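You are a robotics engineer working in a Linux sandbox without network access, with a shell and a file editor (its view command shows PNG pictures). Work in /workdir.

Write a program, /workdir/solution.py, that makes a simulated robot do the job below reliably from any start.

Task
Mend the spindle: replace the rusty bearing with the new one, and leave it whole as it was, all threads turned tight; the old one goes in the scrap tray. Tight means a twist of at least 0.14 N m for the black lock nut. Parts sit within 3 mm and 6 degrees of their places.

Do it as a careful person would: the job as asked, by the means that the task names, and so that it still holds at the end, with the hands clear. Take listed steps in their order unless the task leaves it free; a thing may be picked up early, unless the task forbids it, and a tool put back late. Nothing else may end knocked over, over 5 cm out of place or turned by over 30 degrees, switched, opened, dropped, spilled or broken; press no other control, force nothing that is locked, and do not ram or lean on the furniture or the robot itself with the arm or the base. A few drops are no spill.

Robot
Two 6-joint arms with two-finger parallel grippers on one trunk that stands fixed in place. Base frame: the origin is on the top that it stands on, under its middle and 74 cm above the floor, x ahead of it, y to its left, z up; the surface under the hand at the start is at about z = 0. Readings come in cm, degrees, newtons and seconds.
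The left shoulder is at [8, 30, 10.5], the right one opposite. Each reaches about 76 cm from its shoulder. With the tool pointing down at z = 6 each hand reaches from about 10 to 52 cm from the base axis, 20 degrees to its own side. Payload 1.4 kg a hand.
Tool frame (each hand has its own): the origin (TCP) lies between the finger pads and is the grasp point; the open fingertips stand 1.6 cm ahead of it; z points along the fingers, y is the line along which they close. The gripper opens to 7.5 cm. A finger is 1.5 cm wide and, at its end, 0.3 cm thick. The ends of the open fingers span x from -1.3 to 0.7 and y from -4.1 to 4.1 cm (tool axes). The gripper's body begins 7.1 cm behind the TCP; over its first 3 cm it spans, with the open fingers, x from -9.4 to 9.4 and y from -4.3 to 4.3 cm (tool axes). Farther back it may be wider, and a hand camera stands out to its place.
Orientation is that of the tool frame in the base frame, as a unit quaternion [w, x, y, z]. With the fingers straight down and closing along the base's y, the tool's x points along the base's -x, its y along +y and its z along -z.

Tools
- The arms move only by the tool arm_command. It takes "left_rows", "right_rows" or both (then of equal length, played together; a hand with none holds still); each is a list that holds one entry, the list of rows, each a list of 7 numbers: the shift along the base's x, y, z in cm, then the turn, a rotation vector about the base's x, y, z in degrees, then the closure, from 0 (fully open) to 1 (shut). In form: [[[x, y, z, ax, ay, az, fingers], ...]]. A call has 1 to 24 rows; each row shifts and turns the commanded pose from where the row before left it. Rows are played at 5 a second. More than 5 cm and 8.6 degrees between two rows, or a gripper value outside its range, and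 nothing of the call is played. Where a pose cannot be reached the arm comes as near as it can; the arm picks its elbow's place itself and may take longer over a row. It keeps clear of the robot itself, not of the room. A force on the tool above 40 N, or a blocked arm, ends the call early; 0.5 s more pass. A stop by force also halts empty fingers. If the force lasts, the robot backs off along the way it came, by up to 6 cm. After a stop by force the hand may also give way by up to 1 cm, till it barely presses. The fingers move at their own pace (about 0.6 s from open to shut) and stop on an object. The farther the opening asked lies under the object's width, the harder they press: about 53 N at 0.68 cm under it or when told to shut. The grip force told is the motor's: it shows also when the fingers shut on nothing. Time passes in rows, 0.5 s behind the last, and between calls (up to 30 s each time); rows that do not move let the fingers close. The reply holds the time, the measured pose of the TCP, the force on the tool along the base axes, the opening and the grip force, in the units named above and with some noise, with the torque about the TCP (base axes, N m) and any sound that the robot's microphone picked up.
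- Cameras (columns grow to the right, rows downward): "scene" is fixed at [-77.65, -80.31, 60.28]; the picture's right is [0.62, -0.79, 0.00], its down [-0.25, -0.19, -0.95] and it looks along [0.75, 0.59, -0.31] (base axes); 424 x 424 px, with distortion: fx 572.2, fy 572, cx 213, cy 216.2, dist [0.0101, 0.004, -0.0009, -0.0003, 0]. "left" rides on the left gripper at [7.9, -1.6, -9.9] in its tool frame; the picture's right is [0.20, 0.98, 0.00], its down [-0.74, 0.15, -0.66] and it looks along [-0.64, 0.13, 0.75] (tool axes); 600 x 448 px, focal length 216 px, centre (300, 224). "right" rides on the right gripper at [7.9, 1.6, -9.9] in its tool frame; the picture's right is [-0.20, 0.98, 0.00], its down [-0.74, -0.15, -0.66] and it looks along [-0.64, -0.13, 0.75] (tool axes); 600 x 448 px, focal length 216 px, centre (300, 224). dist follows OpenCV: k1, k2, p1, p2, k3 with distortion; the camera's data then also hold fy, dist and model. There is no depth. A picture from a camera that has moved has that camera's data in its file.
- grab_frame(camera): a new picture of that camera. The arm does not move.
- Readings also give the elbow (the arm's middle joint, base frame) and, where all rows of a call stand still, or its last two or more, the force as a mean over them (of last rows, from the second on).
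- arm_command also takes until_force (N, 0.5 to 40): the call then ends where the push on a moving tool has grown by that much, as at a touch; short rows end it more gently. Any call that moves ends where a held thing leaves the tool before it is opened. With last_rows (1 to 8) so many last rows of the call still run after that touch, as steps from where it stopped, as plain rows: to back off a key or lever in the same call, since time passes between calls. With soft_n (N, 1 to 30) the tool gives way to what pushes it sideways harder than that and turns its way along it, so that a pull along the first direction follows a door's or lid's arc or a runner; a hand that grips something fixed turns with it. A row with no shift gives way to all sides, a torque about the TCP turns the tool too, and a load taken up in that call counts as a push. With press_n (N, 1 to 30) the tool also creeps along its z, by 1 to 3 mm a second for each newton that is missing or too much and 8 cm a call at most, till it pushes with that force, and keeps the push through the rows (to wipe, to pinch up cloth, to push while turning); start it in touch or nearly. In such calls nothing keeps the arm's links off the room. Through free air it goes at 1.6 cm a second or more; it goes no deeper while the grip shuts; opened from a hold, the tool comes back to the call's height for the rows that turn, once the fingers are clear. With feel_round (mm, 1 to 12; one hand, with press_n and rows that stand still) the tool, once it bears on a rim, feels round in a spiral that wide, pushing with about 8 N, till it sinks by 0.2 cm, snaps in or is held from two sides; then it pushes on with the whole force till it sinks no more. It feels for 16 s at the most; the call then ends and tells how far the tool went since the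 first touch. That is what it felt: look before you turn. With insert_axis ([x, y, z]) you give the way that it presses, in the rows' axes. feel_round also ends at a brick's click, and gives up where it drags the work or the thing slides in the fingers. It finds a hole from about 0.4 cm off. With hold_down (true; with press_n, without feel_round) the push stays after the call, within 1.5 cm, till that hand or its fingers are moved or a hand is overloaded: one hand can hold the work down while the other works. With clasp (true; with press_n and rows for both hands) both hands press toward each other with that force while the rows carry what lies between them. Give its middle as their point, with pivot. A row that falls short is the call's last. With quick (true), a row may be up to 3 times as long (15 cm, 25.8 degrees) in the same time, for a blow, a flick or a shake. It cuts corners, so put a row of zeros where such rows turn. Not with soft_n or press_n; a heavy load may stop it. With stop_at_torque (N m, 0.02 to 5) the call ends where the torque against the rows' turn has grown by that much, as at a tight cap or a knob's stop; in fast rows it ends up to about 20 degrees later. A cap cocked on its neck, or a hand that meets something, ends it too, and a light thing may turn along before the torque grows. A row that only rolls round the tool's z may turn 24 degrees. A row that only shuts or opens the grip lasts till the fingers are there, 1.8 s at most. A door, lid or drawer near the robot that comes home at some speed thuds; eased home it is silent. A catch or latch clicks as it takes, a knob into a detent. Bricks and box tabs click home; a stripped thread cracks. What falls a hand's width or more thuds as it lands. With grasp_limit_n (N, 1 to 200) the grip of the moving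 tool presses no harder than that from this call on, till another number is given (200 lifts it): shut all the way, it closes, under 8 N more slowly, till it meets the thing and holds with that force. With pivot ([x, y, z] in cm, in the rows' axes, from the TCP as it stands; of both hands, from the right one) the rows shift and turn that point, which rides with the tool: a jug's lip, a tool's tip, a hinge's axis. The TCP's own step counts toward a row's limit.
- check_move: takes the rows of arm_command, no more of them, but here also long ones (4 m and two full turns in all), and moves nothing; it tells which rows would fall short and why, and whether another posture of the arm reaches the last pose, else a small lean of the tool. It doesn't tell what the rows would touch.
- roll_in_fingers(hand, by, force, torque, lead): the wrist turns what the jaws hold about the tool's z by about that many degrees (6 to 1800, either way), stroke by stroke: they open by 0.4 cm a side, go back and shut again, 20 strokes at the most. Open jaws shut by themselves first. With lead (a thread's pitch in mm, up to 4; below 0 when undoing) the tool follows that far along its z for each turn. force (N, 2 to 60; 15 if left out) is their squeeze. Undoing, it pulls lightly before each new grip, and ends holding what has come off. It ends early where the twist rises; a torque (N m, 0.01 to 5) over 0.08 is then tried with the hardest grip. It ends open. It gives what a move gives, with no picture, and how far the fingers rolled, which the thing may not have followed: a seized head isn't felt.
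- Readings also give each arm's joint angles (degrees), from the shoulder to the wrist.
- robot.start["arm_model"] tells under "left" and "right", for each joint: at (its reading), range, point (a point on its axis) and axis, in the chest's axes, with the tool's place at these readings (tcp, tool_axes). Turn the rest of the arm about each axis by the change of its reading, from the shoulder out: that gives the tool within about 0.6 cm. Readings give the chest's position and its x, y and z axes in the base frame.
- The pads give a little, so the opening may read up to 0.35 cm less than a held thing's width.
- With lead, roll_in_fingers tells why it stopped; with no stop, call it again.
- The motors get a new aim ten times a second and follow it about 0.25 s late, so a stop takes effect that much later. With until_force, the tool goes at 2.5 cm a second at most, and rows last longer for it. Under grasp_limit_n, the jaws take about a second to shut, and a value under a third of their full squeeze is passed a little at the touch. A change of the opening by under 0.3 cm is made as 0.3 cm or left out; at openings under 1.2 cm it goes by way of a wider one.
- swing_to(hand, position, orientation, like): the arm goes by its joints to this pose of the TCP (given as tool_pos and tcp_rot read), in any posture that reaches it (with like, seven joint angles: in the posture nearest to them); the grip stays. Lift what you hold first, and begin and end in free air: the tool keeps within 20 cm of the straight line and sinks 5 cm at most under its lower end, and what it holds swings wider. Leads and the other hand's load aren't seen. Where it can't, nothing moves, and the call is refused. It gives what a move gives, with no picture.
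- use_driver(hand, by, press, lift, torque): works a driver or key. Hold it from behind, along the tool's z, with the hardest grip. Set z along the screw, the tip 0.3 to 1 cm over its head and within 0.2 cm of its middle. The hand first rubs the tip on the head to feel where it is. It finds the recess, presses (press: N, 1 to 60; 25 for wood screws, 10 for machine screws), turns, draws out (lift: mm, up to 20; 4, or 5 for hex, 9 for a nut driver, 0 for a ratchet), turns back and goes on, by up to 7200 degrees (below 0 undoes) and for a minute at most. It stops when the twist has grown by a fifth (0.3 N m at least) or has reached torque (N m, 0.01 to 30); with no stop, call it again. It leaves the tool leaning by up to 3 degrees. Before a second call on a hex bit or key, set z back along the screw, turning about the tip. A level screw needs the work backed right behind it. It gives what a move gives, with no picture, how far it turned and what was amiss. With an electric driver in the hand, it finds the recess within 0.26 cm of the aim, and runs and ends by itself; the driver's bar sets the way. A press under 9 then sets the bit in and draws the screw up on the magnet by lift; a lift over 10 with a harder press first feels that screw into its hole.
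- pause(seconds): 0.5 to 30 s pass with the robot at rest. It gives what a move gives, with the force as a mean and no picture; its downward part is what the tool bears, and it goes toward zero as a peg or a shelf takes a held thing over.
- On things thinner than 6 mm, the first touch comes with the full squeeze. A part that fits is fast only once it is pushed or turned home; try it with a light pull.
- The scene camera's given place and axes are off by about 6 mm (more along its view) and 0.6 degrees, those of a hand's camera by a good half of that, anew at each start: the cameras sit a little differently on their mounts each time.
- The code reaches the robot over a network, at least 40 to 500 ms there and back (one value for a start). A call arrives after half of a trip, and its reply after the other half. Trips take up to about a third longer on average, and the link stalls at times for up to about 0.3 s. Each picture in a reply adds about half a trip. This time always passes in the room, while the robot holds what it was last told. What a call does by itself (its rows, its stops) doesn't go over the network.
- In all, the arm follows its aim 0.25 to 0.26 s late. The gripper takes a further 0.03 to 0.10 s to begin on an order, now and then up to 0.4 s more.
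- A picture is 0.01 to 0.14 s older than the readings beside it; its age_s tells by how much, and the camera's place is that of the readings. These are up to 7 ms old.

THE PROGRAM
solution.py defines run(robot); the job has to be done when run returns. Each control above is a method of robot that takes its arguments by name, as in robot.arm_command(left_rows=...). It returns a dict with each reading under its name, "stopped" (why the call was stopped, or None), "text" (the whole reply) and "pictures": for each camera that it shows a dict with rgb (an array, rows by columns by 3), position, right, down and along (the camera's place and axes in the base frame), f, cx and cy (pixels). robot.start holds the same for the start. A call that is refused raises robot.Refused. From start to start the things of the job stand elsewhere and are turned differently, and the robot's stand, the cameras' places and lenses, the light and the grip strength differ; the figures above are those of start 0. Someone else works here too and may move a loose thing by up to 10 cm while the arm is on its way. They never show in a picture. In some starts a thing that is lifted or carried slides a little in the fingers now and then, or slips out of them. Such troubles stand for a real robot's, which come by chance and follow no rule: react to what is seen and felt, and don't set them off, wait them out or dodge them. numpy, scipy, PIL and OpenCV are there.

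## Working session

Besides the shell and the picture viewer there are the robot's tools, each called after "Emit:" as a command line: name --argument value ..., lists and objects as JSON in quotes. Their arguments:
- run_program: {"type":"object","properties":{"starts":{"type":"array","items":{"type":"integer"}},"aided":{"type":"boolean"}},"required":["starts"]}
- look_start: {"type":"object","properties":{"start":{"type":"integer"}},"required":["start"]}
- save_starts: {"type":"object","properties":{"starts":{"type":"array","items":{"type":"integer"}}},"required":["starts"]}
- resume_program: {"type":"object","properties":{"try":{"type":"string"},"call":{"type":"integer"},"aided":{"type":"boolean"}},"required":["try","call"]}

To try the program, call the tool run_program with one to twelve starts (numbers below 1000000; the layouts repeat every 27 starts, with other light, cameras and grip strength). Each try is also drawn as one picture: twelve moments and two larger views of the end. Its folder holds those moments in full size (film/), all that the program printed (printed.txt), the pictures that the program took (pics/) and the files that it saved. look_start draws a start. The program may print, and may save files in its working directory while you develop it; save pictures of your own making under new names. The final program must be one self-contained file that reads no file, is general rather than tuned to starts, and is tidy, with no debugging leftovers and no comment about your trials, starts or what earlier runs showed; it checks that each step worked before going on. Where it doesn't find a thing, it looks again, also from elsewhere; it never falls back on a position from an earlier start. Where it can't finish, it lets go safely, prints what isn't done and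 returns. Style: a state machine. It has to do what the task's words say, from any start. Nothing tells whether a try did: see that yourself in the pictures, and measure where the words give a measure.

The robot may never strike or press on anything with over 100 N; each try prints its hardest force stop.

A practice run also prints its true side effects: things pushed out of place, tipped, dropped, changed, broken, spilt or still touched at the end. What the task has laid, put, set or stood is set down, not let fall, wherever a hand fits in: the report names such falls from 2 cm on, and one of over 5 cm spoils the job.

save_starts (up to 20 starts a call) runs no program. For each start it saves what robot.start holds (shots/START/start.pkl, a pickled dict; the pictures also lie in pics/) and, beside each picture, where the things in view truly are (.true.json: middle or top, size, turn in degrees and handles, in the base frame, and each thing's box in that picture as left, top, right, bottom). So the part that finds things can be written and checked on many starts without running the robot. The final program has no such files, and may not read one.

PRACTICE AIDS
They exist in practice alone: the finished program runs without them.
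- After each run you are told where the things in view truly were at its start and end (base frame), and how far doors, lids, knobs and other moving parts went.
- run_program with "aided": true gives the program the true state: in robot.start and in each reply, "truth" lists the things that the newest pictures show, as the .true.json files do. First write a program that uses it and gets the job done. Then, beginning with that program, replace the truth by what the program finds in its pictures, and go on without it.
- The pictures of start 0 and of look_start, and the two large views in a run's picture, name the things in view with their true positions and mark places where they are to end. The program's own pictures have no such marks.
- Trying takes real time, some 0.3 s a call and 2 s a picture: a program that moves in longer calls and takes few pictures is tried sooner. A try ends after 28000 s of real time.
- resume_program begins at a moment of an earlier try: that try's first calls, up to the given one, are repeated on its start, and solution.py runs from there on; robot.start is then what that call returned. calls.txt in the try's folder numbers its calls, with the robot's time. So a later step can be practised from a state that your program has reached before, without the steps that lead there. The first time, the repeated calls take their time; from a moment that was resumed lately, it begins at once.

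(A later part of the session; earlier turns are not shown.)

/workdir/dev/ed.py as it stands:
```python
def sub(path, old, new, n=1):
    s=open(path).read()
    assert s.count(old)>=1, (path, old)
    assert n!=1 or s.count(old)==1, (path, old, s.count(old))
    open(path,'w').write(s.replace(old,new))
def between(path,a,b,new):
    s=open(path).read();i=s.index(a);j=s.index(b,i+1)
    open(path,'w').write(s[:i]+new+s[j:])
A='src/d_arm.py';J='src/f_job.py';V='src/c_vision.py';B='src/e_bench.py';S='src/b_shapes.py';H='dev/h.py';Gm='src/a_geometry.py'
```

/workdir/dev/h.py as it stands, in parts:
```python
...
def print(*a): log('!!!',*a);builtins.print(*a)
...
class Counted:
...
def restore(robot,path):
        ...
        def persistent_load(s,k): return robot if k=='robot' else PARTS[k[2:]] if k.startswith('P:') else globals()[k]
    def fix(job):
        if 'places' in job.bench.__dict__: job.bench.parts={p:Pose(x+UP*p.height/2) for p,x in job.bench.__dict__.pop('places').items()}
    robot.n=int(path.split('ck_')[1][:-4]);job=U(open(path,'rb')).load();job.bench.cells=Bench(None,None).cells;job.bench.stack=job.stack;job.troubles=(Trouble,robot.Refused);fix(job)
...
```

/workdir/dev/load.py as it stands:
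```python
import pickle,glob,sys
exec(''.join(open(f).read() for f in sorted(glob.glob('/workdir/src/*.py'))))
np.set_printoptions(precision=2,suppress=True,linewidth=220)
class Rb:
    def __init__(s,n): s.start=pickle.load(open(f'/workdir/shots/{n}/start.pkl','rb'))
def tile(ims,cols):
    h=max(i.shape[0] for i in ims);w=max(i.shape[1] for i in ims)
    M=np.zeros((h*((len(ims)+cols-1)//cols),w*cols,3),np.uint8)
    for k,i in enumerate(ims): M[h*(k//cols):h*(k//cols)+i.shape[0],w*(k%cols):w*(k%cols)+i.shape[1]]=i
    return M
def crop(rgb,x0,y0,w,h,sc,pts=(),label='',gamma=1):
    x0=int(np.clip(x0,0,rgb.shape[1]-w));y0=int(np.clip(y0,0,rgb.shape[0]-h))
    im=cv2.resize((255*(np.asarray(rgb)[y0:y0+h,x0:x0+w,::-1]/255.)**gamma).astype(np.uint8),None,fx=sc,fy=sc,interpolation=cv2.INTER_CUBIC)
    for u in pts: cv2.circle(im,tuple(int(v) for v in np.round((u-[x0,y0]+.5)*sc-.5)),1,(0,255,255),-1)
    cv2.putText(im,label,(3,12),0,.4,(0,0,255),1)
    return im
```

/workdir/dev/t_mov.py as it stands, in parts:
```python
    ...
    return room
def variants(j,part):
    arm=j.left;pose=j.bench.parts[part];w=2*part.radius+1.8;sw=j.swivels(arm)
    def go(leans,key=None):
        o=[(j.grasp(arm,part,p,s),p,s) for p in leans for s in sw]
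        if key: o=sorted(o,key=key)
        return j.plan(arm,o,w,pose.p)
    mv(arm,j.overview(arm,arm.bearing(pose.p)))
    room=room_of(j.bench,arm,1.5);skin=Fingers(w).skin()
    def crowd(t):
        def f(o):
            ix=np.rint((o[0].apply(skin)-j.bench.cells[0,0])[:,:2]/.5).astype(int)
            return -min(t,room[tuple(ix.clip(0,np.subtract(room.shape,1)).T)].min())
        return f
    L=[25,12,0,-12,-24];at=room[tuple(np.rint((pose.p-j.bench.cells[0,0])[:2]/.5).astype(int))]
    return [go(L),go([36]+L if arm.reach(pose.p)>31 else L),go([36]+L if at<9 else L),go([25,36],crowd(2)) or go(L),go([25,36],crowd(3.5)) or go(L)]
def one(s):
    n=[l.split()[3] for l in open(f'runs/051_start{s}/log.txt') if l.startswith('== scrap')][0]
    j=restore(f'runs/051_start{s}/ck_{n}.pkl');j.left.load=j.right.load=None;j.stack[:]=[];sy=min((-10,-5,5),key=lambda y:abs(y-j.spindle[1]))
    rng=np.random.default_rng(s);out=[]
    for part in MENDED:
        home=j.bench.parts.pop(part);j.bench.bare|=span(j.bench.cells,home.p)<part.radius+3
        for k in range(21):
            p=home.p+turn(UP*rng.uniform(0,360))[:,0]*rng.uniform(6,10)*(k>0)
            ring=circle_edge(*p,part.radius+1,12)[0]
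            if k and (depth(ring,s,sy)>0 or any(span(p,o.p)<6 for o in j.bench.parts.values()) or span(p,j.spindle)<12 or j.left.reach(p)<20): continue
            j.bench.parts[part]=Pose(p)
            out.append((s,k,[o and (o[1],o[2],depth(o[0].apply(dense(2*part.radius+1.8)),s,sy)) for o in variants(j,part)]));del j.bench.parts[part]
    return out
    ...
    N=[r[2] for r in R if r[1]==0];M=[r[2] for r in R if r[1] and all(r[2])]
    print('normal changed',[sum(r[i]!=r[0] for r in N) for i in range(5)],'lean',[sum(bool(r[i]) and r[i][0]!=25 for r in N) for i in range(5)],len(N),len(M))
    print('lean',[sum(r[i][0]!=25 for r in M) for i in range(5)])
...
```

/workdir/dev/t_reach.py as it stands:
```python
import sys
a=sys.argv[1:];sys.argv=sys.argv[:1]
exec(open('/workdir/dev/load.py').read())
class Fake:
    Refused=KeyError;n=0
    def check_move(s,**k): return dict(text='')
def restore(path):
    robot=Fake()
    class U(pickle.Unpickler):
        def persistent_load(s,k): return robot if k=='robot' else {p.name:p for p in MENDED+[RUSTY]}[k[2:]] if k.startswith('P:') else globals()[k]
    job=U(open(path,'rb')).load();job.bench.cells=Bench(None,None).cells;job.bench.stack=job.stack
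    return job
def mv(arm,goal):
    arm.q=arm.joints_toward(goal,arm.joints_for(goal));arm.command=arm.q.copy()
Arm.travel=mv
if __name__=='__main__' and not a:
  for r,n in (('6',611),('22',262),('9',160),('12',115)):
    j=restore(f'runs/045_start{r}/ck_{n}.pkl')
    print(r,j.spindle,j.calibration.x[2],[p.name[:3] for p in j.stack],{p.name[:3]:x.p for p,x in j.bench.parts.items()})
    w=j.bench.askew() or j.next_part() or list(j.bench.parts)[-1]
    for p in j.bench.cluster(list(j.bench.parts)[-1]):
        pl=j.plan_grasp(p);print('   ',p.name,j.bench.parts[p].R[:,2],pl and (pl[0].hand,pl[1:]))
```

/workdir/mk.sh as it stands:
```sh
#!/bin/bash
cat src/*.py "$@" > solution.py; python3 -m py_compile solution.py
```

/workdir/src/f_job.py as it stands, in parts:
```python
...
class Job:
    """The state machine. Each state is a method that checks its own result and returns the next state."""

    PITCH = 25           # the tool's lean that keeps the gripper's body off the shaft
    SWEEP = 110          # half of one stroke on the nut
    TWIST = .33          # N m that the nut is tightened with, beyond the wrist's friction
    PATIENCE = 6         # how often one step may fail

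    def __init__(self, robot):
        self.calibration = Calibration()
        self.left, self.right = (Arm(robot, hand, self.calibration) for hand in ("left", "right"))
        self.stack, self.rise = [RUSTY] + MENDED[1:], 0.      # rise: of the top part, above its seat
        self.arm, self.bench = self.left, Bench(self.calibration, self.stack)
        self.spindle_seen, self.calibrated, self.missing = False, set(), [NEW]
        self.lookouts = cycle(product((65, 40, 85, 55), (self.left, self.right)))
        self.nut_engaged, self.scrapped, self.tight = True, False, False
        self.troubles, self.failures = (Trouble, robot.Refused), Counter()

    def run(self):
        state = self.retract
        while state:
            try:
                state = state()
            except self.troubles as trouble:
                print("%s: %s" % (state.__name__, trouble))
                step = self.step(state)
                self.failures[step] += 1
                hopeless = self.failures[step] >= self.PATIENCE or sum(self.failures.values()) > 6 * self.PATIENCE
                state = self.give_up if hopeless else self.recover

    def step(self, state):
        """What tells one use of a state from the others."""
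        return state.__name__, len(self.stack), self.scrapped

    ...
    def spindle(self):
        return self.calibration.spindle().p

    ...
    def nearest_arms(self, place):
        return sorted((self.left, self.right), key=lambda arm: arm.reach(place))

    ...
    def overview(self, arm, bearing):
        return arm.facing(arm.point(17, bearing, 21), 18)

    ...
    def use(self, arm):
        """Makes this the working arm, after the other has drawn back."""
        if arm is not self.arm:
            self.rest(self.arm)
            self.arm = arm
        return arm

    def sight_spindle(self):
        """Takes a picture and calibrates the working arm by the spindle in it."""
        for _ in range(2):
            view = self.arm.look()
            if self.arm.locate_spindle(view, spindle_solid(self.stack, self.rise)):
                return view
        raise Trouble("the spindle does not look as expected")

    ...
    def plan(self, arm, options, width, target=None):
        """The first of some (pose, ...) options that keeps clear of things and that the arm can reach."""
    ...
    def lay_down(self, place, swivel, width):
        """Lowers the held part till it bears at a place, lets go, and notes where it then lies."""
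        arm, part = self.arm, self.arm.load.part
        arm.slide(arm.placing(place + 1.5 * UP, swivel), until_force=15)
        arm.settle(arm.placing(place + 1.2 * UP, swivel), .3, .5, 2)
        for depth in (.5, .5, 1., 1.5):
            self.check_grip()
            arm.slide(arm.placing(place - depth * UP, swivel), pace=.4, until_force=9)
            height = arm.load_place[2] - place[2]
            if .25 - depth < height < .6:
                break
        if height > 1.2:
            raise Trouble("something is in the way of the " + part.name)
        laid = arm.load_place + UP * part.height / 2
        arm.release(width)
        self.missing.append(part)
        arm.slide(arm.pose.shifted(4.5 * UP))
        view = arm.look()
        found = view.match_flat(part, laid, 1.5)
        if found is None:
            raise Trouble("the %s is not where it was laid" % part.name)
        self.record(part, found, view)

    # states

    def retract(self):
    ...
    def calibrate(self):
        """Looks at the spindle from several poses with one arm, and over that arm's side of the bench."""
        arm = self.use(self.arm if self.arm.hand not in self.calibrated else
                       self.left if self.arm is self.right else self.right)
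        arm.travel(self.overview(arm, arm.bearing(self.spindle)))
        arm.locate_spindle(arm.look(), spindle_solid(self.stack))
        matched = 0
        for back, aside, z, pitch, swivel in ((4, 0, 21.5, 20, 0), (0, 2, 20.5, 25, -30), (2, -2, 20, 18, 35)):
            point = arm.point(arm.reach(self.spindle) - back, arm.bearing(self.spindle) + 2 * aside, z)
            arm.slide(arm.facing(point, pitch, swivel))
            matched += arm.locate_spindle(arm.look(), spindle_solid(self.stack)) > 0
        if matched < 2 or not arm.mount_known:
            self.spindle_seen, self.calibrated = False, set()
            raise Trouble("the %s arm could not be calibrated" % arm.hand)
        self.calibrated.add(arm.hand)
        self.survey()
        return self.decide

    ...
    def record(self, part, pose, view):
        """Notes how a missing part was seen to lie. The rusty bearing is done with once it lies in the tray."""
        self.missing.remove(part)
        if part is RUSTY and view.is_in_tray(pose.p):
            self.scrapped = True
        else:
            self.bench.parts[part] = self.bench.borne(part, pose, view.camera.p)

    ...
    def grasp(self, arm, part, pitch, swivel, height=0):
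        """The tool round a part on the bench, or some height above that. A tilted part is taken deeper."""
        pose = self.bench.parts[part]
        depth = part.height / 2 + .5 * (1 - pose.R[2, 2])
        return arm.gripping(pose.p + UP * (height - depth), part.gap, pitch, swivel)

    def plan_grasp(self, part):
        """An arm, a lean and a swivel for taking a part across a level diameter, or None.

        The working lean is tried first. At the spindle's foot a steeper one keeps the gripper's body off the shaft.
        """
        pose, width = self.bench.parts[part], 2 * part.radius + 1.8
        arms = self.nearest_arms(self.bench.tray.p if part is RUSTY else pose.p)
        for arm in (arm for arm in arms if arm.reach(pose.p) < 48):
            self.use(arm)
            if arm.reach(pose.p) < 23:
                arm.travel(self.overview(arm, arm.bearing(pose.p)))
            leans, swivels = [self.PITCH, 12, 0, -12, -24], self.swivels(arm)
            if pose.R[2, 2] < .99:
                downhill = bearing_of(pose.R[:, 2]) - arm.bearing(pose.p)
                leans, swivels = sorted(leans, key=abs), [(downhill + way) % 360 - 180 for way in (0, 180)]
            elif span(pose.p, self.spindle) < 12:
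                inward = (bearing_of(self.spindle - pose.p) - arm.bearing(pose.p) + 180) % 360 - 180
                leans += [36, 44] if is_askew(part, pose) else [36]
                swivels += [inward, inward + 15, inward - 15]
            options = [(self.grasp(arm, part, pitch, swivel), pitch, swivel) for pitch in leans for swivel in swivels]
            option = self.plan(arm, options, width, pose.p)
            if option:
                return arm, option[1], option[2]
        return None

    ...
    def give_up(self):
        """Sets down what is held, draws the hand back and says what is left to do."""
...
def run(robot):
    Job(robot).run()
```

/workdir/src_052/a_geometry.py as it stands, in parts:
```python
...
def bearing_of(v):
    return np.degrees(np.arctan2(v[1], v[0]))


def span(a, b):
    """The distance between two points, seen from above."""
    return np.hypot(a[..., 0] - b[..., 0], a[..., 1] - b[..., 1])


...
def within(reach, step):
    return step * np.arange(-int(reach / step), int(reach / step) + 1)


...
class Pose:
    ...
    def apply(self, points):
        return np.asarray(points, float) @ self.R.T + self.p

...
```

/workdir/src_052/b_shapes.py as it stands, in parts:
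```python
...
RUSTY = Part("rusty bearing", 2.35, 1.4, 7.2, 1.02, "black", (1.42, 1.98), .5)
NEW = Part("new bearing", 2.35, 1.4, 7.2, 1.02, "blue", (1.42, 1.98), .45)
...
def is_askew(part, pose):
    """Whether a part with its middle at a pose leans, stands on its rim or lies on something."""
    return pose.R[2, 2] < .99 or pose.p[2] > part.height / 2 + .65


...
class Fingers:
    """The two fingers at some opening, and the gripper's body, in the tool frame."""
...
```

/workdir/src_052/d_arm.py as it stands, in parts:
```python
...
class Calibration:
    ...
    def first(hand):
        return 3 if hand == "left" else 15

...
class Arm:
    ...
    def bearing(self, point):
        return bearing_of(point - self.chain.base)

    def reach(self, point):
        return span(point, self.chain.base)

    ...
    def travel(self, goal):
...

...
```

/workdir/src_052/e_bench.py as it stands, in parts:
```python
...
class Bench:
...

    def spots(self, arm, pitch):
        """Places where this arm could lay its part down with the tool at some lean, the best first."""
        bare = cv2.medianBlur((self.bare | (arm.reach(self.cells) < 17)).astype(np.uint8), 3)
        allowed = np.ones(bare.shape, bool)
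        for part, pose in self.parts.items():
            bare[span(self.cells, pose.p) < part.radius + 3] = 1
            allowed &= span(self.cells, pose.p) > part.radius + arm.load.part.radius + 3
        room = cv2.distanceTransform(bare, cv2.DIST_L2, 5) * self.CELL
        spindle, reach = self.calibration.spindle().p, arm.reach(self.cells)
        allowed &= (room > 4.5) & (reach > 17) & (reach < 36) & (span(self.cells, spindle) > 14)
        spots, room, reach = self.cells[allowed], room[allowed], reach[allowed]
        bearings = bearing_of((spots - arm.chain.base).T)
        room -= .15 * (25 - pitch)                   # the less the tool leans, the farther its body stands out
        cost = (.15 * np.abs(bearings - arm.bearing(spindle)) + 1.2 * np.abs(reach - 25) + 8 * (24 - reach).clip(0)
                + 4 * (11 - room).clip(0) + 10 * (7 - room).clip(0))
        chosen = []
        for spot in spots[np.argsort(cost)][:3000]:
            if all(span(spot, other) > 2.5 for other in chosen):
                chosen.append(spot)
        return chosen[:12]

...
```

```bash
cd /workdir; cat > /tmp/e.py <<'E'
exec(open('dev/ed.py').read())
between(B,'''    def spots(self, arm, pitch):''','''        spindle, reach = ''','''    def room(self, arm, margin):
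        """How far each cell is from what hides the bench, negative within. This arm and the parts do not count."""
        bare = cv2.medianBlur((self.bare | (arm.reach(self.cells) < 17)).astype(np.uint8), 3)
        for part, pose in self.parts.items():
            bare[span(self.cells, pose.p) < part.radius + margin] = 1
        outside, inside = (cv2.distanceTransform(mask, cv2.DIST_L2, 5) for mask in (bare, 1 - bare))
        return (outside - inside) * self.CELL

    def roomiest_first(self, arm, options, width):
        """Some (pose, ...) options, with those last that bring the gripper near strange things ahead of the arm."""
        room, skin = self.room(arm, 1.5), Fingers(width).skin()
        room[(arm.reach(self.cells) < 22) | (span(self.cells, self.calibration.spindle().p) < 12)] = np.inf
        room[self.cells[..., 0] < arm.chain.base[0] + 4] = np.inf

        def crowding(option):
            index = np.rint((option[0].apply(skin) - self.cells[0, 0])[:, :2] / self.CELL).astype(int)
            return -min(2, room[tuple(index.clip(0, np.subtract(room.shape, 1)).T)].min())

        return sorted(options, key=crowding)

    def spots(self, arm, pitch):
        """Places where this arm could lay its part down with the tool at some lean, the best first."""
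        room, allowed = self.room(arm, 3), np.ones(self.bare.shape, bool)
        for part, pose in self.parts.items():
            allowed &= span(self.cells, pose.p) > part.radius + arm.load.part.radius + 3
''')
between(J,'''        The working lean is tried first.''','''            if option:
                return arm, option[1]''','''        The working lean is tried first. A steeper one keeps the gripper's body off tall things beyond the part.
        """
        pose, width = self.bench.parts[part], 2 * part.radius + 1.8
        arms = self.nearest_arms(self.bench.tray.p if part is RUSTY else pose.p)
        for arm in (arm for arm in arms if arm.reach(pose.p) < 48):
            self.use(arm)
            if arm.reach(pose.p) < 23:
                arm.travel(self.overview(arm, arm.bearing(pose.p)))
            leans, swivels = [self.PITCH, 12, 0, -12, -24, 36], self.swivels(arm)
            if pose.R[2, 2] < .99:
                downhill = bearing_of(pose.R[:, 2]) - arm.bearing(pose.p)
                leans, swivels = [0, 12, -12, -24, self.PITCH], [(downhill + way) % 360 - 180 for way in (0, 180)]
            elif span(pose.p, self.spindle) < 12:
                inward = (bearing_of(self.spindle - pose.p) - arm.bearing(pose.p) + 180) % 360 - 180
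                leans += [44] if is_askew(part, pose) else []
                swivels += [inward, inward + 15, inward - 15]
            options = [(self.grasp(arm, part, pitch, swivel), pitch, swivel) for pitch in leans for swivel in swivels]
            if part not in self.laid:
                options = self.bench.roomiest_first(arm, options, width)
            option = self.plan(arm, options, width, pose.p)
''')
sub(J,'''        self.record(part, found, view)

''','''        self.record(part, found, view)
        self.laid.add(part)

''')
sub(J,'''        self.missing.remove(part)
        if part is RUSTY and view''','''        self.missing.remove(part)
        self.laid.discard(part)
        if part is RUSTY and view''')
sub(J,'''        self.spindle_seen, self.calibrated, self.missing = False, set(), [NEW]
''','''        self.spindle_seen, self.calibrated = False, set()
        self.missing, self.laid = [NEW], set()                # parts to look for, and those on spots chosen for them
''')
sub(J,'''    PATIENCE = 6         # how often one step may fail
''','''    PATIENCE = 6         # how often one step may fail
    MOST_STATES = 400    # how many states the whole job may pass through
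''')
between(J,'''    def run(self):''','''    def step(self''','''    def run(self):
        state = self.retract
        for _ in range(self.MOST_STATES):
            try:
                state = state()
            except self.troubles as trouble:
                print("%s: %s" % (state.__name__, trouble))
                step = self.step(state)
                self.failures[step] += 1
                state = self.recover if self.failures[step] < self.PATIENCE else self.give_up
            if state is None:
                return
        self.give_up()

''')
sub(H,"fix(job)\n    return job","fix(job);job.__dict__.setdefault('laid',set())\n    return job")
E
python3 /tmp/e.py; sed -i "s/job.bench.stack=job.stack$/job.bench.stack=job.stack;job.laid=set()/" dev/t_reach.py; python3 - <<'E'
s=open('dev/t_mov.py').read()
i=s.index('def variants');j=s.index('def one')
s=s[:i]+'''def variants(j,part):
    out=[]
    for laid in ({part},set()):
        j.laid=laid;pl=j.plan_grasp(part);out.append(pl and (j.grasp(pl[0],part,*pl[1:]),*pl[1:]))
    return out
'''+s[j:]
s=s.replace('range(5)','range(2)').replace("j.bench.bare|=span(j.bench.cells,home.p)<part.radius+3","j.bench.bare|=(span(j.bench.cells,home.p)<part.radius+3)")
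s+="    import collections;print(collections.Counter(r[1][0] for r in M))\n"
open('dev/t_mov.py','w').write(s)
E
time python3 dev/t_mov.py; grep -c "^==" runs/051*/log.txt | tr '\n' ' ' | sed 's/runs.051_start//g; s/.log.txt//g'
```

```text
normal changed [0, 2] lean [0, 0] 84 765
lean [0, 155]
-1 [44, 20]
0 [14, 4]
0.5 [8, 2]
1 [4, 0]
Counter({25: 610, 36: 151, 12: 3, -24: 1})
108:38 109:36 110:45 111:42 112:36 113:36 114:36 115:36 116:41 117:41 118:39 119:45 
real	1m4.970s
user	2m3.845s
sys	0m0.133s
```

```bash
cd /workdir && ls && ./mk.sh && awk 'length>120' solution.py | wc -l && wc -l solution.py && python3 -c "import ast;ast.parse(open('solution.py').read())" && diff -r src src_052 | head -150
```

```text
__pycache__
dev
log.pkl
mk.sh
pics
runs
shots
solution.py
src
src_015
src_017
src_020
src_021
src_035
src_037
src_045
src_050
src_052
src_old
start0
tab.py
0
1793 solution.py
diff -r src/e_bench.py src_052/e_bench.py
64,83d63
<     def room(self, arm, margin):
<         """How far each cell is from what hides the bench, negative within. This arm and the parts do not count."""
<         bare = cv2.medianBlur((self.bare | (arm.reach(self.cells) < 17)).astype(np.uint8), 3)
<         for part, pose in self.parts.items():
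<             bare[span(self.cells, pose.p) < part.radius + margin] = 1
<         outside, inside = (cv2.distanceTransform(mask, cv2.DIST_L2, 5) for mask in (bare, 1 - bare))
<         return (outside - inside) * self.CELL
< 
<     def roomiest_first(self, arm, options, width):
<         """Some (pose, ...) options, with those last that bring the gripper near strange things ahead of the arm."""
<         room, skin = self.room(arm, 1.5), Fingers(width).skin()
<         room[(arm.reach(self.cells) < 22) | (span(self.cells, self.calibration.spindle().p) < 12)] = np.inf
<         room[self.cells[..., 0] < arm.chain.base[0] + 4] = np.inf
< 
<         def crowding(option):
<             index = np.rint((option[0].apply(skin) - self.cells[0, 0])[:, :2] / self.CELL).astype(int)
<             return -min(2, room[tuple(index.clip(0, np.subtract(room.shape, 1)).T)].min())
< 
<         return sorted(options, key=crowding)
< 
86c66,67
<         room, allowed = self.room(arm, 3), np.ones(self.bare.shape, bool)
---
>         bare = cv2.medianBlur((self.bare | (arm.reach(self.cells) < 17)).astype(np.uint8), 3)
>         allowed = np.ones(bare.shape, bool)
87a69
>             bare[span(self.cells, pose.p) < part.radius + 3] = 1
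88a71
>         room = cv2.distanceTransform(bare, cv2.DIST_L2, 5) * self.CELL
diff -r src/f_job.py src_052/f_job.py
12d11
<     MOST_STATES = 400    # how many states the whole job may pass through
19,20c18
<         self.spindle_seen, self.calibrated = False, set()
<         self.missing, self.laid = [NEW], set()                # parts to look for, and those on spots chosen for them
---
>         self.spindle_seen, self.calibrated, self.missing = False, set(), [NEW]
27c25
<         for _ in range(self.MOST_STATES):
---
>         while state:
34,37c32,33
<                 state = self.recover if self.failures[step] < self.PATIENCE else self.give_up
<             if state is None:
<                 return
<         self.give_up()
---
>                 hopeless = self.failures[step] >= self.PATIENCE or sum(self.failures.values()) > 6 * self.PATIENCE
>                 state = self.give_up if hopeless else self.recover
144d139
<         self.laid.add(part)
243d237
<         self.laid.discard(part)
459c453
<         The working lean is tried first. A steeper one keeps the gripper's body off tall things beyond the part.
---
>         The working lean is tried first. At the spindle's foot a steeper one keeps the gripper's body off the shaft.
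467c461
<             leans, swivels = [self.PITCH, 12, 0, -12, -24, 36], self.swivels(arm)
---
>             leans, swivels = [self.PITCH, 12, 0, -12, -24], self.swivels(arm)
470c464
<                 leans, swivels = [0, 12, -12, -24, self.PITCH], [(downhill + way) % 360 - 180 for way in (0, 180)]
---
>                 leans, swivels = sorted(leans, key=abs), [(downhill + way) % 360 - 180 for way in (0, 180)]
473c467
<                 leans += [44] if is_askew(part, pose) else []
---
>                 leans += [36, 44] if is_askew(part, pose) else [36]
476,477d469
<             if part not in self.laid:
<                 options = self.bench.roomiest_first(arm, options, width)
```

```bash
cd /workdir && cp -r src src_053 && cp solution.py dev/solution_053.py && ls runs | tail -5
```

```text
052_start127
052_start128
052_start129
052_start130
052_start131
```

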